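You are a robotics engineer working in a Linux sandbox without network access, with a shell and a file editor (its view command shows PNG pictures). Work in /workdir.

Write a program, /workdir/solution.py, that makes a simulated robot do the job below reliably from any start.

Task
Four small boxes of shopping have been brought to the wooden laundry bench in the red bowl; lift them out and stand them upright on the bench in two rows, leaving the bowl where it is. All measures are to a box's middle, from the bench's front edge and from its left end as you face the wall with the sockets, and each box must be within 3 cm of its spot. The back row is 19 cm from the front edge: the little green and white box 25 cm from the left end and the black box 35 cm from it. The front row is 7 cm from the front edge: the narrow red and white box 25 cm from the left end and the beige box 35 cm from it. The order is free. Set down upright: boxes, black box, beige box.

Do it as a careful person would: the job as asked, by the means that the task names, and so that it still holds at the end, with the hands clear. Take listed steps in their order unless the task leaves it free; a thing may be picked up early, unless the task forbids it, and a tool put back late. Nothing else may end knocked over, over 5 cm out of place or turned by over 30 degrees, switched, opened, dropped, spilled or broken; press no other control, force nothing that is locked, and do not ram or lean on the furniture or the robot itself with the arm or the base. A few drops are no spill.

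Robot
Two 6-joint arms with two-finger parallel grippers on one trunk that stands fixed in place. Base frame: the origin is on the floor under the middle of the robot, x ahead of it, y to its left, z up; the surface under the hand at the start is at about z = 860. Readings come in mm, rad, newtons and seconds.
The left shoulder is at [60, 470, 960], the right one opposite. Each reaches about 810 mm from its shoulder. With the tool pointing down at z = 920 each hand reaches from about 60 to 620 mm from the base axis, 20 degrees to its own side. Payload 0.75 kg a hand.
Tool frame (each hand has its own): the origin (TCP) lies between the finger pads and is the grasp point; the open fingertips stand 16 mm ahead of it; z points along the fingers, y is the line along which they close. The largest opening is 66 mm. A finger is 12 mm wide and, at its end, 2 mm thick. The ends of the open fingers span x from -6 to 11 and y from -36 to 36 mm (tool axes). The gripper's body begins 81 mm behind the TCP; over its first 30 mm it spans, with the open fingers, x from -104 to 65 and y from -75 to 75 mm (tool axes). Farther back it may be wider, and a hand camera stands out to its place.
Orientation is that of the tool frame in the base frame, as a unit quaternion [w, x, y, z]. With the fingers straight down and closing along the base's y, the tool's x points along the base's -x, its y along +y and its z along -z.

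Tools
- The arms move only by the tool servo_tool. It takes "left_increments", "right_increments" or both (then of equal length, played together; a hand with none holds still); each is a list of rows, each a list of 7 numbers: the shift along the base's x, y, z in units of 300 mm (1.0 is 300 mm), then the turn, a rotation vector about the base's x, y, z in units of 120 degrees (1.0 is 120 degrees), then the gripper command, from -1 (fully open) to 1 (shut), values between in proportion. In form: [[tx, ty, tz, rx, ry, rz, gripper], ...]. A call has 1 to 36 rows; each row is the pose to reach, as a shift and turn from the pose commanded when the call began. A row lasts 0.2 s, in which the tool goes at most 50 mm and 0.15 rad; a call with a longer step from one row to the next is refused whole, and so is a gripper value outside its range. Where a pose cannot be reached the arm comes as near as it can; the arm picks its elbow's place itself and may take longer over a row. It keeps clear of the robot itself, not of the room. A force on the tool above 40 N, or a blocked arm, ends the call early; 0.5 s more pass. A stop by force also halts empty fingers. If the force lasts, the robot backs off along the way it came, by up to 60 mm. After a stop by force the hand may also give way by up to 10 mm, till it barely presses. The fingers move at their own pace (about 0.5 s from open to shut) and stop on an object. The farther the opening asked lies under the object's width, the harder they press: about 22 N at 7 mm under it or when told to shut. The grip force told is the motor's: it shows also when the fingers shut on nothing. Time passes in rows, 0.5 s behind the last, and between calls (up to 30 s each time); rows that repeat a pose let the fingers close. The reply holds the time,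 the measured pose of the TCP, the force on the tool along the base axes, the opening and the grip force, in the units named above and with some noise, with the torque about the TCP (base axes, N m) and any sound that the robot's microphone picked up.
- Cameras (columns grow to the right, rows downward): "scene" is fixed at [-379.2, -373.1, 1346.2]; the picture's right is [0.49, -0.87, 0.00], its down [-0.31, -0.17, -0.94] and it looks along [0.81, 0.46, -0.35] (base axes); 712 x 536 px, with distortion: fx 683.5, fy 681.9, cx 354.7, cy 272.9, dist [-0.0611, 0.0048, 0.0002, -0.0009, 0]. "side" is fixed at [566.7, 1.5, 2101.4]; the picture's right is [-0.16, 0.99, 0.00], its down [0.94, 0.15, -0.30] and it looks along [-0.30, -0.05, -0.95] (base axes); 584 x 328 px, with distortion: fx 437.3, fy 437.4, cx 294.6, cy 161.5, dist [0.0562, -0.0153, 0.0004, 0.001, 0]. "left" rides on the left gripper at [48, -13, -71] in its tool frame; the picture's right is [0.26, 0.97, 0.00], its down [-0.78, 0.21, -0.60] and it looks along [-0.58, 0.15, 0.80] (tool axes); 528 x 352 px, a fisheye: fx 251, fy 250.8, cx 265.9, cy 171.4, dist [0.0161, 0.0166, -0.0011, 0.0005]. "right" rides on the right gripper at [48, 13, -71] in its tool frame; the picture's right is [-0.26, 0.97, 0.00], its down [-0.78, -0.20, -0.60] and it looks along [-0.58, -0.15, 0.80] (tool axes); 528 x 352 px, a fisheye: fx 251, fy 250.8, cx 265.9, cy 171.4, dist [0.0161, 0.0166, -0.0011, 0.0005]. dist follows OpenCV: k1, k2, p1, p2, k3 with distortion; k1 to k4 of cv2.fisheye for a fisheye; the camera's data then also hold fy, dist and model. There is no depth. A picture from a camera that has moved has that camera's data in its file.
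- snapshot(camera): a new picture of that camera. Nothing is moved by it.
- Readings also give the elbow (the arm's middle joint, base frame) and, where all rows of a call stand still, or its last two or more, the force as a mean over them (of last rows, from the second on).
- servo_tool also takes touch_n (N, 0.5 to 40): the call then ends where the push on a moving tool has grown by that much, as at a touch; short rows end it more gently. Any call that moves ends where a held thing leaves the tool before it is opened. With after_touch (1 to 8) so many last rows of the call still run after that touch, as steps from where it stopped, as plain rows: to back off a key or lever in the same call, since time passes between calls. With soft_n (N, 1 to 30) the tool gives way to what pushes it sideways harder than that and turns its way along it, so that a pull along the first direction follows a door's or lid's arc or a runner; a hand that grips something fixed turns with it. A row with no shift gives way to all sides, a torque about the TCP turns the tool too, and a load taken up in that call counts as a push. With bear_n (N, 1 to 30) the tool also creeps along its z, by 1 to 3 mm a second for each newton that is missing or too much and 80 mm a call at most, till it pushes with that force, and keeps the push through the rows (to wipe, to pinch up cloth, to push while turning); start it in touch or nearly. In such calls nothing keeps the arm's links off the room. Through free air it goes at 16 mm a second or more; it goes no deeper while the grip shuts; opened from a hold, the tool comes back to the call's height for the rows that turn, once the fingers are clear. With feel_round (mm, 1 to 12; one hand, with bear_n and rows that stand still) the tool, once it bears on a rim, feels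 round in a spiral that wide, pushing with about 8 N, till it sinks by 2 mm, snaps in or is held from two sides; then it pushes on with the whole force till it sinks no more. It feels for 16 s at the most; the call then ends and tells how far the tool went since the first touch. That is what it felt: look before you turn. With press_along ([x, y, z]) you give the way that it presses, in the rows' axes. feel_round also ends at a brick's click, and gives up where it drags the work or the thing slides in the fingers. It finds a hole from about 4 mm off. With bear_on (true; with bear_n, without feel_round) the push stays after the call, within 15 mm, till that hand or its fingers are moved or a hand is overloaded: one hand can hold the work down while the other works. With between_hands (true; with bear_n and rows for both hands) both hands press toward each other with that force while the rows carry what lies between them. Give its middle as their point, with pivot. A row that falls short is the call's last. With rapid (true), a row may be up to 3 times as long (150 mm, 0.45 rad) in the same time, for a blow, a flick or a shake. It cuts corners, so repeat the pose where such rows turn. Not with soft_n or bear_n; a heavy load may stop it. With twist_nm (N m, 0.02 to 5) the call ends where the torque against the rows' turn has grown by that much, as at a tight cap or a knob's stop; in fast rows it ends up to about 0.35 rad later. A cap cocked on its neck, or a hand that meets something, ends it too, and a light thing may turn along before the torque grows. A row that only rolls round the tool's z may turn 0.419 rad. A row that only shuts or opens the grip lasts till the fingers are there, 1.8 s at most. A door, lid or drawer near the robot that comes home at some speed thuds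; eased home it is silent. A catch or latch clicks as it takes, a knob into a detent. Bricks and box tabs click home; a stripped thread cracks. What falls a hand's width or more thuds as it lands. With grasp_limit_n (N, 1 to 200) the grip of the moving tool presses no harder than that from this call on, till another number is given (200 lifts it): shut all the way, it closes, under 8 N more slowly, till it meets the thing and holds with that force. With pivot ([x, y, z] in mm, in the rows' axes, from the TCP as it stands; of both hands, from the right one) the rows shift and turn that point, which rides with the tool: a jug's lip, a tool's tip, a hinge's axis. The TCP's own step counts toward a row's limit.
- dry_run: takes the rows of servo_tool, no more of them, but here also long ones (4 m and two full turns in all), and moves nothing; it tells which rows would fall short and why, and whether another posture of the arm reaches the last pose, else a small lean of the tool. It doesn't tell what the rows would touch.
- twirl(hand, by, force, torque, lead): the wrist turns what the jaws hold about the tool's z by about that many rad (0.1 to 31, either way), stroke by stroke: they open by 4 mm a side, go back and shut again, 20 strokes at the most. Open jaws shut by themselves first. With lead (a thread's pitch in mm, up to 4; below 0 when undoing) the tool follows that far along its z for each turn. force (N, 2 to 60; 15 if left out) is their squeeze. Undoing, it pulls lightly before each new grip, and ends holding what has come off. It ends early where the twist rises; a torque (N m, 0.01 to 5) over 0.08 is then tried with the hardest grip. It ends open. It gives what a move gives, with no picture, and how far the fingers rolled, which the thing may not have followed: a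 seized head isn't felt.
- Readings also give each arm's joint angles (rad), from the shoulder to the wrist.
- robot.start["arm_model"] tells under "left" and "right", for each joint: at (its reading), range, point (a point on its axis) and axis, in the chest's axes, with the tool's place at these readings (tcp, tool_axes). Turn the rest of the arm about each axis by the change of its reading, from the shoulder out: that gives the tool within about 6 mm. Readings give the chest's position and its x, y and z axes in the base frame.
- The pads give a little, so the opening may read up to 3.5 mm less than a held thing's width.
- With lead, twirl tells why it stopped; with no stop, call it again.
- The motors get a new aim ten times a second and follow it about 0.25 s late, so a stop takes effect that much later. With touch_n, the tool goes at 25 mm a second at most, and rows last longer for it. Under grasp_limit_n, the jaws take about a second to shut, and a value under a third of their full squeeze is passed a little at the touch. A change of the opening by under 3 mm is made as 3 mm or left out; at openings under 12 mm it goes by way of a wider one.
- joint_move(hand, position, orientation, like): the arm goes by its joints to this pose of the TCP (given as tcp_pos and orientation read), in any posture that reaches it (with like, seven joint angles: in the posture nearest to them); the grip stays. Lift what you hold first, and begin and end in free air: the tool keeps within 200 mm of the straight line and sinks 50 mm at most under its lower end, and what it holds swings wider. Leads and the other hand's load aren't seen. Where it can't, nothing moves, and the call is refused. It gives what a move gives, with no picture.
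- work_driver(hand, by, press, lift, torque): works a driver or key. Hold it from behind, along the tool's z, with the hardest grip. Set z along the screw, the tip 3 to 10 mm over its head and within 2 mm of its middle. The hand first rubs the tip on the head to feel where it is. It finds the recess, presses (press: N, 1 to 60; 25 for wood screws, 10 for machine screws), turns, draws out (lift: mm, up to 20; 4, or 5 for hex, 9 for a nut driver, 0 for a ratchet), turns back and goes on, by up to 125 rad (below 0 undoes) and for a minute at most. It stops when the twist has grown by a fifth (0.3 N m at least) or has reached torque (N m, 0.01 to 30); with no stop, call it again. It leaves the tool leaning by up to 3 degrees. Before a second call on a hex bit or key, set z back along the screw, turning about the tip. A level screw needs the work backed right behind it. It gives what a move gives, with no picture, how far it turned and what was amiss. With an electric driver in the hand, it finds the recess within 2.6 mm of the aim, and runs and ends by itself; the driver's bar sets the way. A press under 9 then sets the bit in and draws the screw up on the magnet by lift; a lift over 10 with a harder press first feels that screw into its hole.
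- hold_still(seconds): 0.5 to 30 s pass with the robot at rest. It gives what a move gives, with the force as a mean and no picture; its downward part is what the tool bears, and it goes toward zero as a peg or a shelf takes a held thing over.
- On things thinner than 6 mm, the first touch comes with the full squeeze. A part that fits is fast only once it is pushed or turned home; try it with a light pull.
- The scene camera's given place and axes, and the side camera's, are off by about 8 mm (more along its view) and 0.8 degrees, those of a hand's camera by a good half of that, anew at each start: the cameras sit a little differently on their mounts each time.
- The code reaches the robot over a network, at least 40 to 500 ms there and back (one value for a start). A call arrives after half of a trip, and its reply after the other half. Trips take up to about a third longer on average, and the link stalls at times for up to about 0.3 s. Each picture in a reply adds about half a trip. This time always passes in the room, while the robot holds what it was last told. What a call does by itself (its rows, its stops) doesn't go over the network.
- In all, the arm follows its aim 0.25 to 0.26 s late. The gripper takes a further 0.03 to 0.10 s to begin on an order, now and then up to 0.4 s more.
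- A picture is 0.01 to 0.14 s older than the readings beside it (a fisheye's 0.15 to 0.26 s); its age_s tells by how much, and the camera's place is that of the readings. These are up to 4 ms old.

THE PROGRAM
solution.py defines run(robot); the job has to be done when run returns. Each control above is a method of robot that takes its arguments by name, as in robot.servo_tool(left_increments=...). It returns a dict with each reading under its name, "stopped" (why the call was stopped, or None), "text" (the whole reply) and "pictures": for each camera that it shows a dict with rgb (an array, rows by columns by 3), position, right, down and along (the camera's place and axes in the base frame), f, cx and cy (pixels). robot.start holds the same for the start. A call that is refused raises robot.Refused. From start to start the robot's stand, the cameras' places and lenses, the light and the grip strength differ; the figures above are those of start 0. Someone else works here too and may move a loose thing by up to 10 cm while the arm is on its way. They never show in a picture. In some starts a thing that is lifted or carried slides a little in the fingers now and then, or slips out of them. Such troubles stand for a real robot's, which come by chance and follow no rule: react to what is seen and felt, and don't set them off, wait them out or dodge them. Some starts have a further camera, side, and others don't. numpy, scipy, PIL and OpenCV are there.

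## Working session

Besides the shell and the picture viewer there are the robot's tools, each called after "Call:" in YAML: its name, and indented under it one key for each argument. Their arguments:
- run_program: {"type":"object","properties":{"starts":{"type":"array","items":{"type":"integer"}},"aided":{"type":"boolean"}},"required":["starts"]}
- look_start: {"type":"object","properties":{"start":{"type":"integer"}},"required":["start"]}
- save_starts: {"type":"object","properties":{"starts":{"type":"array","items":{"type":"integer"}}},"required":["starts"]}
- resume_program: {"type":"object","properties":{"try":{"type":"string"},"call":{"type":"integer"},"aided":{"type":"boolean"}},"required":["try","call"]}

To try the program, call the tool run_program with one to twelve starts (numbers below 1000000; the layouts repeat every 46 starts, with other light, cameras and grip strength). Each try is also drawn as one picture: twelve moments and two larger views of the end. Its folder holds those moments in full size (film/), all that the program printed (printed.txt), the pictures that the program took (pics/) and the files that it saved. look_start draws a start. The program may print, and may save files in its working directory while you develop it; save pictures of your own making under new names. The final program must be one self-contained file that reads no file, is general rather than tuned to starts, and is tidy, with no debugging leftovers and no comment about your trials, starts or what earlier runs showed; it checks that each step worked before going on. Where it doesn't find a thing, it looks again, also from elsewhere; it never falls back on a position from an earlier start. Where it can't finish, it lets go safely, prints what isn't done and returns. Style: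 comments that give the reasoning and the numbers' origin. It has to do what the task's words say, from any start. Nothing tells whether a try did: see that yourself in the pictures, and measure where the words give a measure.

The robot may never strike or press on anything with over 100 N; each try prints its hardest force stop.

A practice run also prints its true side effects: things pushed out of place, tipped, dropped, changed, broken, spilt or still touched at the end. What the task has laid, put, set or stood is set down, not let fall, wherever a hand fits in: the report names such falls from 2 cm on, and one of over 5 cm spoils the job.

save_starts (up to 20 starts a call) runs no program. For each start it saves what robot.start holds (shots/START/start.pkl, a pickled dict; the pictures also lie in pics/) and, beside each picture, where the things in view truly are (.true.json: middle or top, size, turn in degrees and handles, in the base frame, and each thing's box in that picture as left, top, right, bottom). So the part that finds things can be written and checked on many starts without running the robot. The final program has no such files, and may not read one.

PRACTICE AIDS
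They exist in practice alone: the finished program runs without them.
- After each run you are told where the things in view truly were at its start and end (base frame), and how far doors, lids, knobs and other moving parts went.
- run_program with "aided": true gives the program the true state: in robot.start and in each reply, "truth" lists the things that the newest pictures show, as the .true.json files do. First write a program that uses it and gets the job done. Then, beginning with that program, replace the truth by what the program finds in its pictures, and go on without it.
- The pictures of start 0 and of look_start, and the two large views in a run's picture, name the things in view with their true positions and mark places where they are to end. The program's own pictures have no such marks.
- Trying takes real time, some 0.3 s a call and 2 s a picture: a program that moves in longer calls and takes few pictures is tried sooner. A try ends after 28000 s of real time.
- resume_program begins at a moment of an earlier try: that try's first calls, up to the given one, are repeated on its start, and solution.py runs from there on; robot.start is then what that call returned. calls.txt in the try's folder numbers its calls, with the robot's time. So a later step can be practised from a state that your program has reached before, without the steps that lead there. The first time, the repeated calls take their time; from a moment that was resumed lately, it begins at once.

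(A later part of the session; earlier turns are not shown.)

```bash
cd /workdir; ls; wc -l src/*; cat dev/build.sh; cat src/a_head.py src/b_picture.py
```

```text
dev
pics
runs
shots
solution.py
src
src_old1
src_old2
start0
view
  124 src/a_head.py
  172 src/b_picture.py
  173 src/c_world.py
  131 src/d_arm.py
  198 src/e_plan.py
  238 src/f_belief.py
  119 src/g_motion.py
  247 src/h_job.py
 1402 total
#!/bin/bash
cd /workdir
if [ "$1" = final ]; then cat src/*.py > solution.py; else cat src/*.py dev/logger.py > solution.py; fi
python3 -c "import solution" && wc -l solution.py; rm -rf __pycache__
"""Lift four boxes out of the red bowl and stand them in two rows on the bench.

Neither arm reaches both the bowl and all four spots, so a box goes straight to
its spot where one arm can do that with room to spare, and otherwise by way of a
place on the bench that both arms reach.  Everything is located with the hand
cameras, by fitting the outlines of the boxes, the bowl and the bench to the
pictures; the same fits tell how far each hand truly is from where it is read.
Lengths are in mm; a pose or frame is a 4 x 4 matrix, in the base frame unless said.
"""
import contextlib
import itertools

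import cv2
import numpy as np
from scipy.optimize import least_squares
from scipy.spatial.transform import Rotation

# ---------------------------------------------------------------- the job

# Each box's measured size (through its two labelled faces, across them, height) and
# its spot as the task gives it (from the bench's front edge, from its left end).
# Tall boxes come first, since a short one is hard to reach beside them.
SIZES = {"black": (50, 70, 100), "red": (50, 50, 120),
         "green": (25, 50, 70), "beige": (30, 70, 100)}
SPOTS = {"black": (190, 350), "red": (70, 250),
         "green": (190, 250), "beige": (70, 350)}

BENCH_Z = 860.0          # the surface under the hands, from the robot's description
BENCH_FREE = 285.0       # oddments lie on the bench from this far behind its edge
BOWL_FLOOR_Z = BENCH_Z + 4.0
RIM_Z = BENCH_Z + 150.0
# The bowl (360 x 320 x 150) is a rectangle with these half sides, grown outward
# by the first number of each pair at the height given by the second.
BOWL_CORE = np.array([95.0, 75.0])
BOWL_WALL = np.array([[45, BENCH_Z + 2], [69, RIM_Z - 3], [82, RIM_Z - 4], [82, RIM_Z - 14]])
RIM_OUT, RIM_ROLL = 77.0, 8.0    # the rolled rim: its middle's offset and its radius

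OPEN = 66.0              # the gripper's largest opening


# ---------------------------------------------------------------- geometry

def turn(vector):
    """The matrix of a rotation vector, or of each of a stack."""
    flat = np.reshape(vector, (-1, 3))
    return Rotation.from_rotvec(flat).as_matrix().reshape(np.shape(vector) + (3,))


def turn_of(matrix):
    return Rotation.from_matrix(matrix).as_rotvec()


def pose(place=(0, 0, 0), axes=np.eye(3)):
    """One pose, or a stack of them where place or axes are stacks."""
    place, axes = np.asarray(place, float), np.asarray(axes, float)
    result = np.zeros(np.broadcast_shapes(place.shape[:-1], axes.shape[:-2]) + (4, 4))
    result[..., :3, :3], result[..., :3, 3], result[..., 3, 3] = axes, place, 1
    return result


def yawed(angle):
    return turn(np.multiply.outer(angle, [0, 0, 1.0]))


def inverse(frame):
    return np.linalg.inv(frame)


def carry(frames, points):
    """Points given in a frame (or in each of a stack of frames), in the base frame."""
    return points @ np.swapaxes(frames[..., :3, :3], -1, -2) + frames[..., None, :3, 3]


def displaced(frame, twist):
    """The frame shifted and turned about its origin by a twist (six numbers, base axes)."""
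    return pose(frame[..., :3, 3] + twist[..., :3], turn(twist[..., 3:]) @ frame[..., :3, :3])


def twist_to(target, frame):
    """The twist that displaces frame to target."""
    spin = turn_of(target[..., :3, :3] @ np.swapaxes(frame[..., :3, :3], -1, -2))
    return np.concatenate([target[..., :3, 3] - frame[..., :3, 3], spin], axis=-1)


def apart(one, other, lever=0.0):
    """The distance between poses; a turn counts as the way that a lever's end goes."""
    if lever:
        return np.linalg.norm(twist_to(one, other) * np.repeat([1, lever], 3), axis=-1)
    return np.linalg.norm(one[..., :3, 3] - other[..., :3, 3], axis=-1)


def raised(frame, height):
    return pose(np.multiply.outer(height, [0, 0, 1])) @ frame


def backed(tool, distance):
    """The tool drawn back along its fingers."""
    return tool @ pose((0, 0, -distance))


def hand_axes(yaw, lean):
    """Fingers down and closing along y, leant toward the camera's side, then yawed."""
    return yawed(yaw) @ turn([0, -lean, 0]) @ np.diag([-1.0, 1, -1])


def between(frames, step=12.0, step_turn=0.07):
    """Closely spaced poses along straight lines from each frame to the next."""
    path = [frames[0][None]]
    for a, b in zip(frames, frames[1:]):
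        twist = twist_to(b, a)
        count = int(max(apart(a, b) / step, np.linalg.norm(twist[3:]) / step_turn)) + 1
        path.append(displaced(a, np.arange(1, count + 1)[:, None] / count * twist))
    return np.concatenate(path)


def grid(*ranges):
    """All combinations of the ranges' values, one to a row."""
    return np.stack(np.meshgrid(*ranges, indexing="ij"), axis=-1).reshape(-1, len(ranges))


def rounded_distance(points, half):
    """Signed distance of points from a centred rectangle or cuboid."""
    over = np.abs(points) - half
    return np.linalg.norm(np.maximum(over, 0), axis=-1) + np.minimum(over.max(axis=-1), 0)


# ---------------------------------------------------------------- pictures

class Outline:
    """Sample points on a thing's edges, with the edges' directions, in its own frame.

    An edge is its two ends, and optionally two normals: it shows only to an eye on the
    outer side of one of them.  With a hue (weights of log red, green and blue) the edges
    run anticlockwise and count only where that hue is stronger inside than outside.
    """

    def __init__(self, edges, spacing, hue=None):
        points, tangents, faces, number = [], [], [], []
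        for k, (a, b, *normals) in enumerate(edges):
            a, b = np.asarray(a, float), np.asarray(b, float)
            length = np.linalg.norm(b - a)
            count = max(round(length / spacing), 1)
            points += [a + (b - a) * (i + 0.5) / count for i in range(count)]
            tangents += [(b - a) / length] * count
            faces += [normals or np.zeros((2, 3))] * count
            number += [k] * count
        self.points, self.tangents = np.array(points), np.array(tangents)
        self.faces, self.edge, self.hue = np.array(faces, float), np.array(number), hue

    def facing(self, frames):
        """How fully each point shows, from 0 to 1; frames are in the camera's frame.

        Edges seen end-on and faces seen edge-on count little, or their points would
        all gather on one line of the picture.
        """
        sight = inverse(frames)[..., None, :3, 3] - self.points
        sight /= np.linalg.norm(sight, axis=-1, keepdims=True)
        turned = np.einsum("...ni,nki->...nk", sight, self.faces).max(axis=-1)
        return np.clip(turned / 0.15, 0, 1) * np.linalg.norm(np.cross(sight, self.tangents), axis=-1)


def sample(image, pixels):
    """The image's values at pixels (..., 2), interpolated; zero outside it."""
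    flat = pixels.reshape(-1, 2).astype(np.float32)
    block = np.resize(flat, (len(flat) // 1024 + 1, 1024, 2))     # remap takes no long rows
    values = cv2.remap(image, block, None, cv2.INTER_LINEAR).reshape(-1, *image.shape[2:])
    return values[:len(flat)].reshape(pixels.shape[:-1] + image.shape[2:])


class Picture:
    """A hand camera's picture, prepared for fitting outlines to it."""

    def __init__(self, data):
        self.focal = np.array([data["f"], data["fy"]])
        self.centre = np.array([data["cx"], data["cy"]])
        self.bend = np.r_[data["dist"][::-1], 1]
        self.read_pose = pose(data["position"], Rotation.from_matrix(
            np.c_[data["right"], data["down"], data["along"]]).as_matrix())
        # In logarithms a step in colour counts alike in light and in shade; the added
        # 20 keeps the grain of the darkest parts from counting as edges.
        self.log = np.log(cv2.GaussianBlur(data["rgb"].astype(np.float32), (0, 0), 0.7) + 20)
        self.gradients = {}
        # The part that shows the room; the fisheye's image circle cuts off the corners.
        self.free = np.zeros(self.log.shape[:2], np.float32)
        cv2.circle(self.free, tuple(self.centre.astype(int)), int(0.52 * self.log.shape[1]), 1, -1)
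        self.free[[0, 1, -2, -1]] = self.free[:, [0, 1, -2, -1]] = 0

    def project(self, points):
        """Pixels of points given in the camera's frame (OpenCV's fisheye model)."""
        off_axis = np.maximum(np.hypot(points[..., 0], points[..., 1]), 1e-6)
        angle = np.minimum(np.arctan2(off_axis, points[..., 2]), 1.6)
        scale = angle * np.polyval(self.bend, angle ** 2) / off_axis
        return self.centre + self.focal * points[..., :2] * scale[..., None]

    def trace(self, frames, outline):
        """The outline's pixels and the unit normals of its edges there."""
        pixels = self.project(carry(frames, outline.points))
        step = self.project(carry(frames, outline.points + outline.tangents)) - pixels
        length = np.linalg.norm(step, axis=-1, keepdims=True)
        return pixels, step[..., ::-1] * [1, -1] / np.maximum(length, 1e-6)

    def strength(self, pixels, normals, blur, hue):
        """From 0 to 1: how plainly an edge with that normal runs through each pixel."""
        if blur not in self.gradients:
            # Scaled so that the slope at a blurred step equals the step's height.
            smooth = cv2.GaussianBlur(self.log, (0, 0), blur) * 2.5 * (blur + 0.5)
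            self.gradients[blur] = np.gradient(smooth, axis=(1, 0))
        dx, dy = (sample(slope, pixels) for slope in self.gradients[blur])
        nx, ny = normals[..., :1].astype(np.float32), normals[..., 1:].astype(np.float32)
        across, along = dx * nx + dy * ny, dy * nx - dx * ny
        if hue is None:
            across, along = np.linalg.norm(across, axis=-1), np.linalg.norm(along, axis=-1)
        else:
            across, along = across @ hue, np.abs(along @ hue)
        # What changes along the edge as well is print or grain, and is taken off.
        step = np.maximum(across - 1.5 * along, 0)
        return step / (step + 0.2)           # a step by a fifth counts half

    def edge_offsets(self, pixels, normals, outline, span):
        """For each pixel, how far along its normal the nearest plain edge lies, and how plain."""
        shifts = np.arange(-span, span + 0.1, 0.25)
        probes = pixels[:, None] + shifts[:, None] * normals[:, None]
        profile = self.strength(probes, normals[:, None], 0.7, outline.hue)
        # Neighbours on one edge are pooled, which leaves long straight edges standing.
        index = np.arange(len(pixels))
        pool = (outline.edge[:, None] == outline.edge) & (np.abs(index[:, None] - index) <= 1)
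        profile = pool @ profile / pool.sum(axis=1, keepdims=True)
        best = np.argmax(profile, axis=1)
        return shifts[best], profile[index, best] * (np.abs(shifts[best]) < span)

    def likeness(self, points, colour):
        """What share of the points (in the camera's frame) has the colour; 0.5 if none shows.

        A colour is three ranges: of log red/green, log green/blue and log brightness.
        """
        pixels = self.project(points)
        red, green, blue = np.moveaxis(sample(self.log, pixels), -1, 0)
        values = np.stack([red - green, green - blue, np.maximum(red, green)], axis=-1)
        low, high = np.transpose(colour)
        beyond = np.maximum(low - values, values - high) / [0.12, 0.12, 0.3]
        liked, free = np.clip(1 - beyond, 0, 1).prod(axis=-1), sample(self.free, pixels)
        return ((free * liked).sum(axis=-1) + 0.5) / (free.sum(axis=-1) + 1)


CHANCE = 0.25            # about the edge strength that a misplaced outline gathers


def support(picture, outline, frames, shown, blur, par=CHANCE):
    """How well the shown points of an outline lie on edges, for each frame."""
    pixels, normals = picture.trace(frames, outline)
    gain = picture.strength(pixels, normals, blur, outline.hue) - par
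    return (shown * sample(picture.free, pixels) * gain).sum(axis=-1)


class Fit:
    """An outline fitted to a picture.

    frames_at maps deviations (each with a standard spread of one) to the outline's frame
    in the camera's frame; shown tells how fully each point of the outline shows.
    """

    def __init__(self, picture, outline, shown, frames_at, count):
        # First by trials drawn round the best so far, ever closer, as the picture sharpens.
        draw = np.random.default_rng(0)
        best, cover = np.zeros(count), 1.5 * np.eye(count)
        for blur in (5, 5, 3, 3, 2, 2, 1):
            trials = draw.multivariate_normal(best, cover, 200)
            trials[0] = best
            merit = support(picture, outline, frames_at(trials), shown, blur)
            ranked = trials[np.argsort(0.25 * np.square(trials).sum(axis=1) - merit)[:20]]
            best = ranked[0]
            cover = 0.15 * cover + 0.85 * (ranked - best).T @ (ranked - best) / len(ranked)
        # Then by least squares to the edges nearby.  Each point is taken as good to only
        # 2 px, since neighbours share the errors of the shape and the lens.
        for span in (4, 2):
            pixels, normals = picture.trace(frames_at(best), outline)
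            offsets, plain = picture.edge_offsets(pixels, normals, outline, span)
            used = shown * (sample(picture.free, pixels) > 0.99)
            weights = used * plain * (plain > CHANCE) / 2

            def misses(deviations):
                moved = picture.project(carry(frames_at(deviations), outline.points)) - pixels
                miss = (moved * normals).sum(axis=1) - offsets
                return np.r_[weights * miss / (1 + miss ** 2) ** 0.25, deviations]

            result = least_squares(misses, best, method="lm", max_nfev=60)
            best = result.x
        self.deviations, self.cover = best, inverse(result.jac.T @ result.jac)
        self.frame = frames_at(best)
        self.points = used.sum()
        self.quality = 0.0
        if self.points > 1:
            self.quality = CHANCE + support(picture, outline, self.frame, used, 1) / self.points

    def merit(self, par=CHANCE):
        return (self.quality - par) * self.points
```

```bash
cd /workdir; cat src/c_world.py src/d_arm.py
```

```text
# ---------------------------------------------------------------- the things

# Each thing's colour (see Picture.likeness), wide enough for gloss and any colour cast.
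COLOURS = {"bench": ((0.05, 0.45), (0.2, 0.6), (4.2, 6)),
           "bowl": ((0.6, 1.6), (-0.05, 0.3), (3.7, 6)),
           "black": ((-0.05, 0.28), (-0.05, 0.2), (0, 4.8)),
           "red": ((0.45, 1.5), (-0.05, 0.25), (4.8, 6)),
           "green": ((-0.7, -0.08), (0.28, 1.0), (4.0, 6)),
           "beige": ((-0.03, 0.22), (0.06, 0.32), (5.0, 6))}


class Thing:
    frame = None         # None while it is not known where the thing is
    doubted = False      # a picture did not show it at its frame, so it has to be found anew

    telling = 24         # so many points of its outline have to show to raise a doubt

    def __str__(self):
        return f"the {self.name}" + " box" * (self.name in SIZES)

    def wanted(self):
        return self.frame is None or self.doubted


class Bench(Thing):
    """Its frame is at the front left corner, with x toward the wall and y to the left."""
    name, telling = "bench", np.inf      # it cannot be moved
    patch = grid((20, 100, 180), (-20, -100, -180), [0])     # points that have its colour

    def outline(self, _eye):
        # Wood is yellower and lighter than what lies round it.  From outside, the top's
        # side faces show as well, so each edge is used only from over the bench.
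        # As measured, the edges show about 3 mm farther out than they are.
        inward_x, inward_y = (1, 0, 0), (0, -1, 0)
        front = [((-3, -y, 0), (-3, -y - 90, 0), inward_x, inward_x) for y in range(0, 630, 90)]
        end = [((x + 90, 2, 0), (x, 2, 0), inward_y, inward_y) for x in range(0, 360, 90)]
        return Outline(front + end, 12, hue=(2.0, 0.0, -1.3))

    def guesses(self, _world):
        """Any corner that a robot standing about square to the bench has in reach."""
        x, y, yaw = grid(range(130, 290, 10), range(150, 700, 10), np.radians(range(-12, 13, 4))).T
        return pose(np.c_[x, y, np.full(len(x), BENCH_Z)], yawed(yaw))


class Bowl(Thing):
    """Its frame is on the bench under its middle, with x along its longer side."""
    name, telling = "bowl", 36
    patch = np.array([[x, y, 135] for x, y in grid((-150, 0, 150), (-130, 0, 130)) if x or y])

    def outline(self, eye):
        """The outer contour of the rolled rim, seen from eye (in the bowl's frame)."""
        ring, faces = [], []
        for quarter, corner in enumerate([(1, 1), (-1, 1), (-1, -1), (1, -1)]):
            for angle in np.linspace(0, np.pi / 2, 7) + quarter * np.pi / 2:
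                outward = np.array([np.cos(angle), np.sin(angle), 0])
                middle = np.r_[BOWL_CORE * corner, RIM_Z - BENCH_Z - RIM_ROLL] + RIM_OUT * outward
                # The sight line grazes the roll where the roll's normal is square to it.
                sight = middle - eye
                normal = np.array([0, 0, sight @ outward]) - sight[2] * outward
                ring.append(middle + RIM_ROLL * normal / np.linalg.norm(normal))
                # From outside the wall's slope, the rim lies red on red before the wall.
                faces.append([0, 0, 0.2] - outward)
        return Outline(zip(ring, ring[1:] + ring[:1], faces, faces), 14, hue=(1.0, -1.0, 0.0))

    def guesses(self, _world):
        x, y, yaw = grid(range(250, 500, 14), range(-560, 160, 14), np.radians(range(-90, 90, 15))).T
        return pose(np.c_[x, y, np.full(len(x), BENCH_Z)], yawed(yaw))

    def offset(self, points):
        """How far outside the core rectangle the points lie."""
        return rounded_distance(carry(inverse(self.frame), points)[..., :2], BOWL_CORE)


class Box(Thing):
    """Its frame is at its middle, with the axes in the order of its size."""

    def __init__(self, name):
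        self.name, self.size = name, np.array(SIZES[name], float)
        edges = []
        for axis, one, two in itertools.product(range(3), (-1, 1), (-1, 1)):
            along, first, second = np.roll(np.eye(3), -axis, axis=0) * [[1], [one], [two]]
            middle, half = (first + second) * self.size / 2, along * self.size / 2
            edges.append((middle - half, middle + half, first, second))
        self.edges = Outline(edges, 7)
        self.patch = grid((-0.33, 0, 0.33), (-0.33, 0, 0.33), [0.5]) * self.size

    def outline(self, _eye):
        return self.edges

    def guesses(self, world):
        """Upright places on the bowl's floor and on the bench round it."""
        x, y = grid(range(10, 340, 6), range(-900, 0, 6)).T
        places = carry(world.bench.frame, np.c_[x, y, np.full(len(x), self.size[2] / 2)])
        offset = world.bowl.offset(places)
        places[offset < 45, 2] += BOWL_FLOOR_Z - BENCH_Z
        places = places[(offset < 40) | (offset > 70)]
        return pose(places[:, None], yawed(np.radians(range(-90, 90, 15)))).reshape(-1, 4, 4)

    def height(self, frame):
        """Its extent in the vertical."""
        return np.abs(frame[2, :3]) @ self.size

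    def balls(self):
        """Small spheres (x, y, z, radius) along its outline."""
        spots = grid((-1, 0, 1), (-1, 0, 1), (-1, -0.5, 0, 0.5, 1))
        spots = spots[spots[:, :2].any(axis=1)] * (self.size / 2 - 4)
        return np.c_[spots, np.full(len(spots), 5)]


class World:
    """What is known of the bench, the bowl and the boxes."""

    def __init__(self):
        self.bench, self.bowl = Bench(), Bowl()
        self.boxes = [Box(name) for name in SIZES]
        self.things = [self.bowl, self.bench, *self.boxes]

    def known_boxes(self, without=None):
        return [box for box in self.boxes if box.frame is not None and box is not without]

    def spots(self, box):
        """The box on its spot, with the one labelled face to the front or the other."""
        back, along = SPOTS[box.name]
        return self.bench.frame @ pose((back, -along, box.size[2] / 2), yawed(np.array([0, np.pi])))

    def ground(self, frames):
        """The height of what each frame is over: the bowl's floor or the bench."""
        offset = self.bowl.offset(frames[..., None, :3, 3])[..., 0]
        return np.where(offset < BOWL_WALL[1, 0], BOWL_FLOOR_Z, BENCH_Z)

    def room(self, points, without=None, floor=True):
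        """Distance from each point to the nearest thing that must not be touched."""
        flat = points.reshape(-1, 3)
        section = np.c_[self.bowl.offset(flat), flat[:, 2]]
        gaps = []
        for a, b in zip(BOWL_WALL, BOWL_WALL[1:]):
            part = np.clip((section - a) @ (b - a) / np.sum((b - a) ** 2), 0, 1)
            gaps.append(np.linalg.norm(section - a - part[:, None] * (b - a), axis=1) - 3)
        x, y, z = carry(inverse(self.bench.frame), flat).T
        gaps.append(np.maximum(BENCH_FREE - x, z - 55))     # comb, watch, glasses: under 55 mm
        gaps.append(480 - x)                                # the appliances at the wall
        gaps.append(np.maximum(-x, 210 - 0.4 * x - y))      # the door beyond the left end
        if floor:
            gaps.append(flat[:, 2] - BOWL_FLOOR_Z)
        for box in self.known_boxes(without):
            gaps.append(rounded_distance(carry(inverse(box.frame), flat), box.size / 2))
        return np.min(gaps, axis=0).reshape(points.shape[:-1])

    def box_room(self, box, frames):
        """The box's own clearance at each of the frames."""
        balls = box.balls()
        return (self.room(carry(frames, balls[:, :3]), box, floor=False) - balls[:, 3]).min(axis=-1)

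    def in_sight(self, eye, points, without):
        """Which points neither the bowl's wall nor a box hides from eye."""
        seen = np.ones(points.shape[:-1], bool)
        rays = eye - points
        if self.bowl.frame is not None and without is not self.bowl:
            # From the point up to the rim's height, a free ray stays on one side of the wall.
            climb = np.clip((RIM_Z - points[..., 2]) / np.maximum(rays[..., 2], 1), 0, 1)
            probes = points + np.multiply.outer([0, 0.35, 0.7, 1], climb[..., None] * rays)
            wall = np.interp(probes[..., 2], BOWL_WALL[:2, 1], BOWL_WALL[:2, 0])
            side = self.bowl.offset(probes) - wall
            seen &= (side.max(axis=0) < 0) | ((side.min(axis=0) > 0) & (side[-1] > 20))
        for box in self.known_boxes(without):
            start = carry(inverse(box.frame), points)
            along = rays @ box.frame[:3, :3] + 1e-9
            hits = np.array([(sign * (box.size / 2 + 2) - start) / along for sign in (-1, 1)])
            entry, leave = hits.min(axis=0).max(axis=-1), hits.max(axis=0).min(axis=-1)
            seen &= (entry > leave) | (leave < 0) | (entry > 1)
        return seen


# ---------------------------------------------------------------- the arms' build

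SPARE_REACH = 20.0       # so far short of straight, the elbow still has 30 degrees of bend


class Linkage:
    """An arm's kinematics and bulk, from robot.start["arm_model"]."""

    def __init__(self, side, start):
        model = start["arm_model"][side]
        self.side = side
        self.limits = np.array(model["range"])
        self.shoulder, elbow, wrist = np.add(model["point"], start["chest position"])[[1, 3, 5]]
        self.upper = np.linalg.norm(elbow - self.shoulder)
        self.fore = np.linalg.norm(wrist - elbow)
        self.hand = np.linalg.norm(np.add(model["tcp"], start["chest position"]) - wrist)
        self.reach = self.upper + self.fore - SPARE_REACH

    def stretch(self, tools):
        """The vector from the shoulder to the wrist."""
        return tools[..., :3, 3] - self.hand * tools[..., :3, 2] - self.shoulder

    def leant_in(self, tools, spare=SPARE_REACH):
        """The poses, with the wrist swung toward the shoulder as far as the reach demands."""
        line, fingers = tools[..., :3, 3] - self.shoulder, tools[..., :3, 2]
        length = np.linalg.norm(line, axis=-1)
        reach = self.upper + self.fore - spare
        allowed = (length ** 2 + self.hand ** 2 - reach ** 2) / (2 * length * self.hand)
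        angle = np.arccos((fingers * line).sum(axis=-1) / length)
        excess = np.maximum(angle - np.arccos(np.clip(allowed, -1, 1)), 0)
        spin = np.cross(fingers, line) * (excess / length / np.sin(angle))[..., None]
        return pose(tools[..., :3, 3], turn(spin) @ tools[..., :3, :3])

    def posture(self, tools):
        """Wrist and elbow places (elbow up), and the wrist's three joint angles."""
        stretch = self.stretch(tools)
        length = np.linalg.norm(stretch, axis=-1)
        heading = np.arctan2(stretch[:, 1], stretch[:, 0])
        opening = (self.upper ** 2 + length ** 2 - self.fore ** 2) / (2 * self.upper * length)
        rise = np.arcsin(stretch[:, 2] / length) + np.arccos(np.clip(opening, -1, 1))
        elbow = self.upper * np.c_[np.cos(rise) * np.cos(heading),
                                   np.cos(rise) * np.sin(heading), np.sin(rise)]
        along = stretch - elbow
        along /= np.linalg.norm(along, axis=1, keepdims=True)
        across = np.c_[-np.sin(heading), np.cos(heading), 0 * heading]
        local = np.stack([np.cross(across, along), across, along], axis=1) @ tools[:, :3, :3]
        joints = np.c_[np.arctan2(local[:, 1, 2], local[:, 0, 2]),
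                       np.arccos(np.clip(local[:, 2, 2], -1, 1)),
                       np.arctan2(local[:, 2, 1], -local[:, 2, 0])]
        return stretch + self.shoulder, elbow + self.shoulder, joints

    def joint_twists(self, tool):
        """The tool's twist for a radian of each joint, one to a column."""
        wrist, elbow, _ = (part[0] for part in self.posture(tool[None]))
        across, along = np.cross([0, 0, 1], wrist - self.shoulder), wrist - elbow
        axes = np.array([[0, 0, 1], across, across, along, np.cross(along, tool[:3, 2]), tool[:3, 2]])
        axes /= np.linalg.norm(axes, axis=1, keepdims=True)
        points = np.array([self.shoulder, self.shoulder, elbow, wrist, wrist, wrist])
        return np.c_[np.cross(axes, tool[:3, 3] - points), axes].T

    def reaches(self, tools):
        """Whether each pose is in reach, with the wrist away from its stops and from straight."""
        length = np.linalg.norm(self.stretch(tools), axis=-1)
        roll, pitch, spin = self.posture(tools)[2].T
        return ((length < self.reach + 0.1) & (length > 230) & (np.abs(roll) < 1.5)
                & (pitch > 0.45) & (pitch < self.limits[5, 1] - 0.1)
                & (np.abs(spin) < self.limits[6, 1] - 0.25))

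    def body_balls(self):
        """Spheres (x, y, z, radius; tool frame) that fill the gripper's body.

        They span what the robot's description gives: the rail, 150 mm long and 81 mm
        behind the TCP, the camera out to x = 65 and the block opposite it to x = -104.
        """
        rail = [[x, y, -97, 17] for y, xs in ((0, (-24, 16)), (30, (-20, 14)), (60, (-10, 8)))
                for x in xs]
        mirrored = np.array(rail + [[-85, 8, -114, 23]])
        camera = [50, 13 if self.side == "right" else -13, -75, 15]
        middle = [camera, [-50, 0, -122, 18], [0, 0, -130, 30], [0, 0, -165, 34], [0, 0, -200, 45]]
        return np.unique(np.vstack([mirrored, mirrored * [1, -1, 1, 1], middle]), axis=0)

    def room(self, world, tools, opening, box=None):
        """The clearance of the arm at each pose; the fingers may be at the given box."""
        body, fingers = self.body_balls(), finger_balls(opening)
        wrist, elbow, _ = self.posture(tools)
        # The forearm is about 70 mm thick; the upper arm stands over the robot's own table.
        part = np.array([0.2, 0.4, 0.6, 0.8, 1.0])[:, None]
        links = wrist[:, None] + part * (elbow - wrist)[:, None]
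        return np.min([(world.room(carry(tools, body[:, :3])) - body[:, 3]).min(axis=1),
                       (world.room(carry(tools, fingers[:, :3]), box) - fingers[:, 3]).min(axis=1),
                       (world.room(links) - 36).min(axis=1)], axis=0)


# Corners of a finger (tool frame; y counts outward from the pad's face), triangulated
# from the hand cameras: the two of the tip, the inner one of the root, the outer edge's end.
TIP_NEAR, TIP_FAR = np.array([7.6, 0.2, 16.8]), np.array([-1.5, 0, 15.6])
ROOT, OUTER = np.array([-26, 6.6, -52]), np.array([19.2, 28, -42])
KNUCKLE = [[25, 4, -40], [26, 27, -40], [19, 6, -75], [19, 30, -75], [-22, 10, -72], [-22, 30, -72]]


def on_fingers(points, opening):
    """The given points of a finger, on the one finger and on the other."""
    return [(np.asarray(points) + [0, opening / 2, 0]) * [1, sign, 1] for sign in (1, -1)]


def finger_balls(opening):
    """Spheres that fill the fingers, which widen from the tip to 50 x 25 mm at the root."""
    centres = [[3, 0, 10], [2, 3, -5], [-5, 7, -22], [7, 9, -22], [-12, 14, -45], [12, 15, -42],
               [-8, 17, -64], [6, 17, -64]]
    return np.c_[np.vstack(on_fingers(centres, opening)), [6, 9, 9, 10, 13, 14, 15, 15] * 2]


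def finger_outline(opening):
    lines = [[TIP_NEAR, TIP_FAR], [TIP_FAR, TIP_FAR + 0.8 * (ROOT - TIP_FAR)],
             [TIP_NEAR + [0, 1, 0], TIP_NEAR + 0.6 * (OUTER - TIP_NEAR)]]
    return Outline(np.concatenate(on_fingers(lines, opening)), 2.5)


def mask_fingers(picture, tool, opening):
    """Strike the fingers from the picture's free part; tool is in the camera's frame."""
    blade, root = [TIP_NEAR, TIP_FAR, ROOT, OUTER, [19, 5, -42]], [ROOT, *KNUCKLE]
    covered = np.zeros(picture.free.shape, np.uint8)
    part = np.linspace(0, 1, 6)[:, None]
    for corners in on_fingers(blade, opening) + on_fingers(root, opening):
        # Straight edges bend in a fisheye, so each is followed point by point.
        points = np.vstack([a + part * (b - a) for a, b in itertools.combinations(corners, 2)])
        pixels = picture.project(carry(tool, points)).round().astype(np.int32)
        cv2.fillConvexPoly(covered, cv2.convexHull(pixels), 1)
    picture.free[cv2.dilate(covered, np.ones((7, 7))) > 0] = 0
```

```bash
cd /workdir; cat src/e_plan.py src/f_belief.py
```

```text
# ---------------------------------------------------------------- planning

AMPLE_ROOM = 22.0        # more clearance than this is no better: the arm's errors are smaller
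LEAST_ROOM = 6.0         # no move is made with less
TRAVEL_Z = RIM_Z + 55    # the TCP's height for an empty hand, well over the rim
SAG = 20.0               # how much lower than planned a box may hang from an outstretched arm
BACK_OFF = 75.0          # a hand comes and goes along its fingers over this length


class Transfer:
    """One arm takes a box by one grip and stands it at one place."""

    def __init__(self, linkage, grip, opening, place, merit):
        self.linkage, self.opening, self.place, self.merit = linkage, opening, place, merit
        self.grip = grip             # the tool's pose in the box's frame


def grips_for(box, frame):
    """Ways to pinch a box that rests at frame: (tool in the box's frame, opening, penalty)."""
    top = frame[:3, 3] + [0, 0, box.height(frame) / 2]
    for axis in (0, 1):
        if box.size[axis] > OPEN - 12 or abs(frame[2, axis]) > 0.5:
            continue
        heading = np.arctan2(frame[1, axis], frame[0, axis])
        # The pads stay well above the box's middle, so that it hangs straight.
        depths = [depth for depth in (12, 21, 30) if depth < 0.31 * box.height(frame)]
        for yaw, lean, depth in itertools.product(
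                (heading - np.pi / 2, heading + np.pi / 2), range(-15, 45, 5), depths):
            tool = pose(top - [0, 0, depth], hand_axes(yaw, np.radians(lean)))
            # Deep grips hold best; a slight lean shows the camera two faces; a narrow
            # side leaves more play between the open fingers.
            penalty = (30 - depth) * 0.3 + (lean - 15) ** 2 * 0.005 + box.size[axis] * 0.12
            yield inverse(frame) @ tool, min(OPEN, box.size[axis] + 26), penalty


def way_out(linkage, tools):
    """For each pose at a box, the path of the open hand from it up to the travelling height."""
    clear = backed(tools, BACK_OFF)
    rise = np.maximum(TRAVEL_Z - clear[..., 2, 3], 0)
    path = [backed(tools, distance) for distance in np.linspace(0, BACK_OFF, 4)]
    path += [raised(clear, part * rise) for part in (0.2, 0.4, 0.6, 0.8, 1)]
    return linkage.leant_in(np.array(path))


def way_across(world, linkage, box, grip, start, place):
    """The lowest clear path that carries a box from start to place, and its clearance."""
    best = None, -np.inf
    for lift in (45, 80, 115, 145, 170, 195):
        level = BENCH_Z + lift + max(box.height(start), box.height(place)) / 2
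        frames = between([start, raised(start, max(level - start[2, 3], 0)),
                          raised(place, level - place[2, 3]), place])
        tools = linkage.leant_in(frames @ grip)
        if not linkage.reaches(tools).all():
            continue
        frames = tools @ inverse(grip)
        load = np.minimum(world.box_room(box, frames), world.box_room(box, raised(frames, -SAG)))
        # A box may start out close to a neighbour or the bowl's wall; while it goes
        # straight up it only has to come no closer.
        rising = np.linalg.norm(frames[:, :2, 3] - start[:2, 3], axis=1) < 3
        load[rising & (load > min(load[0], 2) - 3)] = AMPLE_ROOM
        kept, box.frame = box.frame, None
        room = min(load.min(), linkage.room(world, tools, box.size[0]).min())
        box.frame = kept
        if room > best[1] + 1:
            best = tools, room
        if room >= AMPLE_ROOM:
            break
    return best


def coming_room(world, linkage, box, tools, opening):
    """The clearance of an open hand that comes to each pose at a box; -inf if too little."""
    # A nearly straight arm is less sure of its place: count that as lost room.
    room = 10 + (linkage.reach - np.linalg.norm(linkage.stretch(tools), axis=1)) / 2
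    room = np.minimum(room, AMPLE_ROOM) * linkage.reaches(tools) * (tools[:, 2, 2] < -0.4)
    fit = np.flatnonzero(room >= LEAST_ROOM)
    for poses in way_out(linkage, tools[fit]) if len(fit) else ():
        still = room[fit] >= LEAST_ROOM
        if still.any():
            found = linkage.room(world, poses[still], opening, box) * linkage.reaches(poses[still])
            room[fit[still]] = np.minimum(room[fit[still]], found)
    return np.where(room >= LEAST_ROOM, room, -np.inf)


def merits(world, linkage, box, start, places):
    """The grips that fit at start, and how well each then fits at each of the places."""
    grips, table, kept = [], [], box.frame
    spin = np.linalg.norm(twist_to(places, start)[:, 3:], axis=1)
    for grip, opening, penalty in grips_for(box, start):
        box.frame = start
        taking = coming_room(world, linkage, box, start[None] @ grip, opening)[0]
        if np.isfinite(taking):
            box.frame = None
            setting = coming_room(world, linkage, box, places @ grip, opening)
            grips.append((grip, opening))
            table.append(np.minimum(taking, setting) - penalty - spin)
    box.frame = kept
    return grips, np.reshape(table, (len(grips), len(places)))


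def ranked_transfers(linkage, grips, places, table):
    for flat in np.argsort(-table, axis=None):
        row, column = np.unravel_index(flat, table.shape)
        if np.isfinite(table[row, column]):
            yield Transfer(linkage, *grips[row], places[column], table[row, column])


def whole_room(world, box, start, transfer):
    """The least clearance of a transfer: coming, carrying and going."""
    linkage, kept = transfer.linkage, box.frame
    rooms = [way_across(world, linkage, box, transfer.grip, start, transfer.place)[1]]
    for box.frame in (start, transfer.place):
        path = way_out(linkage, box.frame @ transfer.grip)
        fits = linkage.reaches(path).all()
        rooms.append(linkage.room(world, path, transfer.opening, box).min() if fits else -np.inf)
    box.frame = kept
    return min(min(rooms), AMPLE_ROOM)


def plan_direct(world, linkages, box, start):
    """The best single transfer from start to the box's spot, and its clearance."""
    spots, rated = world.spots(box), []
    for linkage in linkages:
        grips, table = merits(world, linkage, box, start, spots)
        rated += [(transfer, whole_room(world, box, start, transfer))
                  for transfer in itertools.islice(ranked_transfers(linkage, grips, spots, table), 5)]
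    return max(rated, key=lambda pair: pair[1] + pair[0].merit, default=(None, -np.inf))


def relay_places(world, linkages, box):
    """Free upright places on the bench that both arms may reach."""
    x, y, yaw = grid(range(45, 240, 15), range(-800, -60, 15), np.radians(range(-90, 90, 15))).T
    places = world.bench.frame @ pose(np.c_[x, y, np.full(len(x), box.size[2] / 2)], yawed(yaw))
    for linkage in linkages:
        span = np.linalg.norm(places[:, :2, 3] - linkage.shoulder[:2], axis=1)
        places = places[span < linkage.reach + linkage.hand / 2]
    places = places[world.bowl.offset(places[:, :3, 3]) > 100]
    return places[world.box_room(box, places) > AMPLE_ROOM]


def plan_relay(world, linkages, box):
    """The best transfer to a place from which the box can go on to its spot."""
    start, places = box.frame, relay_places(world, linkages, box)
    # A transfer fits as well backward, so the second one is rated from the spot.
    onward = np.vstack([merits(world, linkage, box, spot, places)[1]
                        for linkage in linkages for spot in world.spots(box)])
    onward = onward.max(axis=0, initial=-np.inf)
    best = None, -np.inf
    for linkage in linkages:
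        grips, table = merits(world, linkage, box, start, places)
        table = np.minimum(table, onward) + 0.2 * np.maximum(table, onward)
        tried = []
        for transfer in ranked_transfers(linkage, grips, places, table):
            if sum(apart(transfer.place, other) < 20 for other in tried) >= 2:
                continue
            tried.append(transfer.place)
            room = whole_room(world, box, start, transfer)
            if room > best[1] + 1:
                box.frame = transfer.place
                room = min(room, plan_direct(world, linkages, box, transfer.place)[1])
                box.frame = start
            if room > best[1] + 1:
                best = transfer, room
            if best[1] > AMPLE_ROOM - 1 or len(tried) >= 10:
                break
    return best


def plan_landing(world, linkage, box, grip, start, place):
    """Where to set down a box that has swung in the fingers: at place, or else near it."""
    others = relay_places(world, [linkage], box)
    upright = np.concatenate([place[None], others, others @ pose(axes=yawed(np.pi))])
    # Let go at up to half the tilt that would topple it, a box rocks back onto its foot.
    closing = np.abs(grip[:3, 1]).round()
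    topples = np.arctan((1 - closing[:2]) @ box.size[:2] / box.size[2])
    places, costs = [], []
    for tilt in np.linspace(-0.5, 0.5, 5) * topples:
        tilted = upright @ pose(axes=turn(tilt * closing))
        places.append(raised(tilted, (box.height(tilted[0]) - box.size[2]) / 2))
        costs.append(40 * abs(tilt) + np.sqrt(apart(upright, place, 60)))
    places = np.concatenate(places)
    table = coming_room(world, linkage, box, places @ grip, OPEN) - np.concatenate(costs)
    rated = [(way_across(world, linkage, box, grip, start, places[k])[1], k)
             for k in np.argsort(-table)[:20] if np.isfinite(table[k])]
    return next((places[k] for room, k in rated if room >= LEAST_ROOM), place)


def plan(world, linkages, box):
    """The next transfer for a box; None if there is no safe one."""
    best = plan_direct(world, linkages, box, box.frame)
    if best[1] < AMPLE_ROOM - 8:
        relay = plan_relay(world, linkages, box)
        # A second grip is worth its own risk only for clearly more room.
        if relay[1] > best[1] + 4 or best[1] < LEAST_ROOM:
            best = relay
    return best[0] if best[1] >= LEAST_ROOM else None


# ---------------------------------------------------------------- knowing where things are

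# The spreads of an arm's errors.  Its pose is reckoned from the motors, so the true one
# differs by an offset in each joint (largest at the wrist), by the place of the arm's
# foot, by the seat of the hand, and by a part that changes with posture and load.
ARM_SPREAD = np.r_[np.radians([0.7, 1.5, 2, 3, 3, 3]), [3.5] * 3, [2] * 3, [0.018] * 3,
                   [1.5] * 3, [0.011] * 3]
PASSING = slice(15, 21)
MOVED = 130.0                        # someone may move a thing by up to 10 cm
PLANAR = np.eye(6)[[0, 1, 5]]        # the twists of a thing that stays on its support


class Hand:
    """Where an arm's tool and camera truly are, given where they are read."""

    def __init__(self, side, start):
        self.side, self.linkage = side, Linkage(side, start)
        self.errors = np.zeros(len(ARM_SPREAD))
        self.looked_from = read_tool(start, side)
        picture = Picture(start["pictures"][side])
        self.read_mount = inverse(self.looked_from) @ picture.read_pose
        # The camera sits some millimetres off its given place; its view of the fingers tells how.
        fingers = finger_outline(start[side + "_width"])
        fit = Fit(picture, fingers, 1.0, lambda shift: inverse(self.read_mount) @ pose(4 * shift), 3)
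        self.mount = inverse(fit.frame) if fit.quality > 0.5 else self.read_mount

    def error_twists(self, read):
        """The tool's twist for a unit of each error, one to a column."""
        in_hand = np.kron(np.eye(2), read[:3, :3])
        return np.hstack([self.linkage.joint_twists(read), np.eye(6, 3), in_hand, in_hand])

    def riding_twists(self, read, frame):
        """The same for a frame that rides with the tool."""
        twists = self.error_twists(read)
        twists[:3] += np.cross(twists[3:].T, frame[:3, 3] - read[:3, 3]).T
        return twists

    def true(self, read):
        return displaced(read, self.error_twists(read) @ self.errors)

    def read(self, true):
        """The reading at which the tool is truly at the given pose."""
        read = true
        for _ in range(2):
            read = displaced(true, -self.error_twists(read) @ self.errors)
        return read


def read_tool(reading, side):
    w, x, y, z = reading[side + "_orientation"]
    return pose(reading[side + "_tcp_pos"], Rotation.from_quat([x, y, z, w]).as_matrix())


def distinct(frames, count, gap):
    """The first so many frames that lie over gap from each earlier one."""
    for _ in range(count):
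        if len(frames):
            yield frames[0]
            frames = frames[apart(frames, frames[0], 30) > gap]


class View:
    """A picture, with the hand that took it."""

    def __init__(self, hand, data, opening):
        self.hand, self.picture = hand, Picture(data)
        self.read = self.picture.read_pose @ inverse(hand.read_mount)
        mask_fingers(self.picture, inverse(hand.mount), opening)

    def camera(self):
        return self.hand.true(self.read) @ self.hand.mount

    def outline(self, world, thing, frames):
        """The thing's outline, and which points of it show when it is at each frame."""
        camera = self.camera()
        outline = thing.outline(carry(inverse(frames), camera[None, :3, 3]).reshape(-1, 3).mean(0))
        shown = outline.facing(inverse(camera) @ frames)
        return outline, shown * world.in_sight(camera[:3, 3], carry(frames, outline.points), thing)


class Belief:
    """A Kalman filter over the arms' errors and the place and yaw of each thing."""

    def __init__(self, world, hands):
        self.world, self.hands = world, hands
        ends = np.cumsum([0] + [len(ARM_SPREAD)] * len(hands) + [3] * len(world.things))
        self.slots = {owner: np.arange(a, b)
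                      for owner, a, b in zip([*hands, *world.things], ends, ends[1:])}
        self.cover = np.eye(ends[-1])
        for hand in hands:
            # The errors turn the tool by degrees, yet shift it by only some 5 mm.
            cover, shift = np.diag(ARM_SPREAD ** 2), hand.error_twists(hand.looked_from)[:3]
            gain = cover @ shift.T @ inverse(shift @ cover @ shift.T + 7 ** 2 * np.eye(3))
            self.cover[np.ix_(self.slots[hand], self.slots[hand])] = cover - gain @ shift @ cover

    def tied(self, thing, frame, hand, read, spread):
        """The covariance once the thing is known only from this hand, to so many mm."""
        cover, its, own = self.cover.copy(), self.slots[thing], self.slots[hand]
        link = PLANAR @ hand.riding_twists(read, frame)
        cover[its] = link @ cover[own]
        cover[:, its] = cover[:, own] @ link.T
        cover[its, its] += np.square([spread, spread, spread / 50])
        return cover

    def put(self, box, frame, hand, read):
        """The hand has left the box at this frame, give or take the jolt of letting go."""
        box.frame, box.doubted, self.cover = frame, False, self.tied(box, frame, hand, read, 4)

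    def age(self, view):
        """The passing part of an arm's error is forgotten over a move of some 150 mm."""
        hand, slot = view.hand, self.slots[view.hand][PASSING]
        kept = np.exp(-(apart(view.read, hand.looked_from, 200) + 10) / 150)
        hand.errors[PASSING] *= kept
        self.cover[slot] *= kept
        self.cover[:, slot] *= kept
        self.cover[slot, slot] += (1 - kept ** 2) * ARM_SPREAD[PASSING] ** 2
        hand.looked_from = view.read

    def take_in(self, view, searching):
        """Learn from a view, and search it for any wanted things; returns what it shows plainly."""
        self.age(view)
        seen = []
        for thing in self.world.things:
            sighting = None
            if thing in searching and thing.wanted():
                sighting = self.search(view, thing)
            elif not thing.wanted():
                sighting = Sighting(self, view, thing, thing.frame, self.cover)
                thing.doubted = sighting.refuted()
            if sighting and sighting.good():
                self.adopt(sighting)
                seen += [thing] * sighting.plain()
        return seen

    def search(self, view, thing):
        """The best sighting of the thing anywhere, if there is a sure one."""
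        guesses, to_camera = thing.guesses(self.world), inverse(view.camera())
        if thing.frame is not None:
            guesses = guesses[apart(guesses, thing.frame) < MOVED]
        patches = carry(to_camera @ guesses, thing.patch)
        guesses = guesses[view.picture.likeness(patches, COLOURS[thing.name]) > 0.7]
        merit = []
        for first in range(0, len(guesses), 1000):
            some = guesses[first:first + 1000]
            outline, shown = view.outline(self.world, thing, some)
            merit += list(support(view.picture, outline, to_camera @ some, shown, 4))
        sightings = [Sighting(self, view, thing, guess, self.tied(thing, guess, view.hand, view.read, 8))
                     for guess in distinct(guesses[np.argsort(merit)[::-1]], 4, 18)]
        return max((sighting for sighting in sightings if sighting.sure()),
                   key=lambda sighting: sighting.fit.merit(), default=None)

    def adopt(self, sighting):
        sighting.thing.frame, sighting.thing.doubted = sighting.guess, False
        change = sighting.ways @ sighting.fit.deviations
        self.cover = sighting.cover - sighting.ways @ (np.eye(6) - sighting.fit.cover) @ sighting.ways.T
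        for hand in self.hands:
            hand.errors += change[self.slots[hand]]
        for thing in self.world.things:
            if thing.frame is not None:
                thing.frame = displaced(thing.frame, change[self.slots[thing]] @ PLANAR)


class Sighting:
    """A thing's outline fitted to a view, starting from a guess at its frame."""

    def __init__(self, belief, view, thing, guess, cover):
        self.thing, self.guess, self.cover = thing, guess, cover
        hand, own, its = view.hand, belief.slots[view.hand], belief.slots[thing]
        twists = hand.error_twists(view.read)
        # How each unknown moves the thing in the camera's eye; from that, the six
        # independent ways in which the belief may be off and have it show here.
        effect = np.zeros((6, len(cover)))
        effect[:, own], effect[:, its] = -hand.riding_twists(view.read, guess), PLANAR.T
        self.ways = cover @ effect.T @ inverse(np.linalg.cholesky(effect @ cover @ effect.T)).T

        def frames_at(deviations):
            change = deviations @ self.ways.T
            tools = displaced(view.read, (hand.errors + change[..., own]) @ twists.T)
            return inverse(tools @ hand.mount) @ displaced(guess, change[..., its] @ PLANAR)

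        self.fit = Fit(view.picture, *view.outline(belief.world, thing, guess), frames_at, 6)
        patch = carry(self.fit.frame, thing.patch)
        self.likeness = view.picture.likeness(patch, COLOURS[thing.name])
        # A top that is seen nearly edge-on shows only gloss, or what lies behind it.
        if -patch.mean(axis=0) @ self.fit.frame[:3, 2] < 0.25 * np.linalg.norm(patch.mean(axis=0)):
            self.likeness = 0.5

    # A true outline mostly gathers a quality of 0.6 to 0.85, a false one 0.5 at most.

    def good(self):
        """Enough to learn from, where the thing is expected."""
        return (self.fit.points >= 10 and self.fit.quality > 0.45 and self.likeness > 0.3
                and np.linalg.norm(self.fit.deviations) < 5.5)

    def plain(self):
        """Enough to confirm that the thing stands where it is expected."""
        return bool(self.good() and self.fit.points >= 16 and self.fit.quality > 0.5)

    def sure(self):
        """Enough to find the thing where it was not expected."""
        return self.good() and self.fit.points >= 20 and self.fit.quality > 0.56 and self.likeness > 0.75

    def refuted(self):
        """The thing ought to show, and does not."""
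        return self.fit.points >= self.thing.telling and self.fit.quality < 0.33


def seen_in_hand(picture, mount, box, held, down):
    """A held box's frame in the tool's, from a picture; down is in the tool's frame too."""
    to_camera = inverse(mount)

    def fitted(guess):
        # Between the pads it is free only along x and z, and about y.
        spread = np.array([3, 0.7, 4, 0.015, 0.06, 0.015])
        return Fit(picture, box.edges, box.edges.facing(to_camera @ guess),
                   lambda u: to_camera @ displaced(np.eye(4), u * spread) @ guess, 6)

    best, par = fitted(held), 0.45       # so near the camera, chance edges are strong as well
    if best.quality < 0.62:
        # It may have swung and sunk to anywhere that leaves some of it between the pads:
        # the best of a coarse grid of such poses are each tried again on a fine one.
        guesses = held[None]
        for shifts, swings, blur in ((range(-44, 45, 4), range(-54, 55, 6), 5),
                                     ((-2, 0, 2), (-3, 0, 3), 2)):
            steps = grid(shifts, [0], shifts, [0], np.radians(swings), [0])
            guesses = displaced(guesses[:300, None], steps).reshape(-1, 4, 4)
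            pads = carry(inverse(guesses), np.array([[0, 0, 6.0]]))[:, 0]
            guesses = guesses[(rounded_distance(pads, box.size / 2) < 5)
                              & ((guesses - held)[:, :3, 3] @ down > -5)]
            frames = to_camera @ guesses
            merit = support(picture, box.edges, frames, box.edges.facing(frames), blur, par)
            guesses = guesses[np.argsort(-merit)]
        rival = max(map(fitted, distinct(guesses, 5, 10)), key=lambda fit: fit.merit(par))
        if rival.merit(par) > max(best.merit(par), 0) + 3:
            best = rival
    return mount @ best.frame if best.points >= 12 and best.quality > par else held
```

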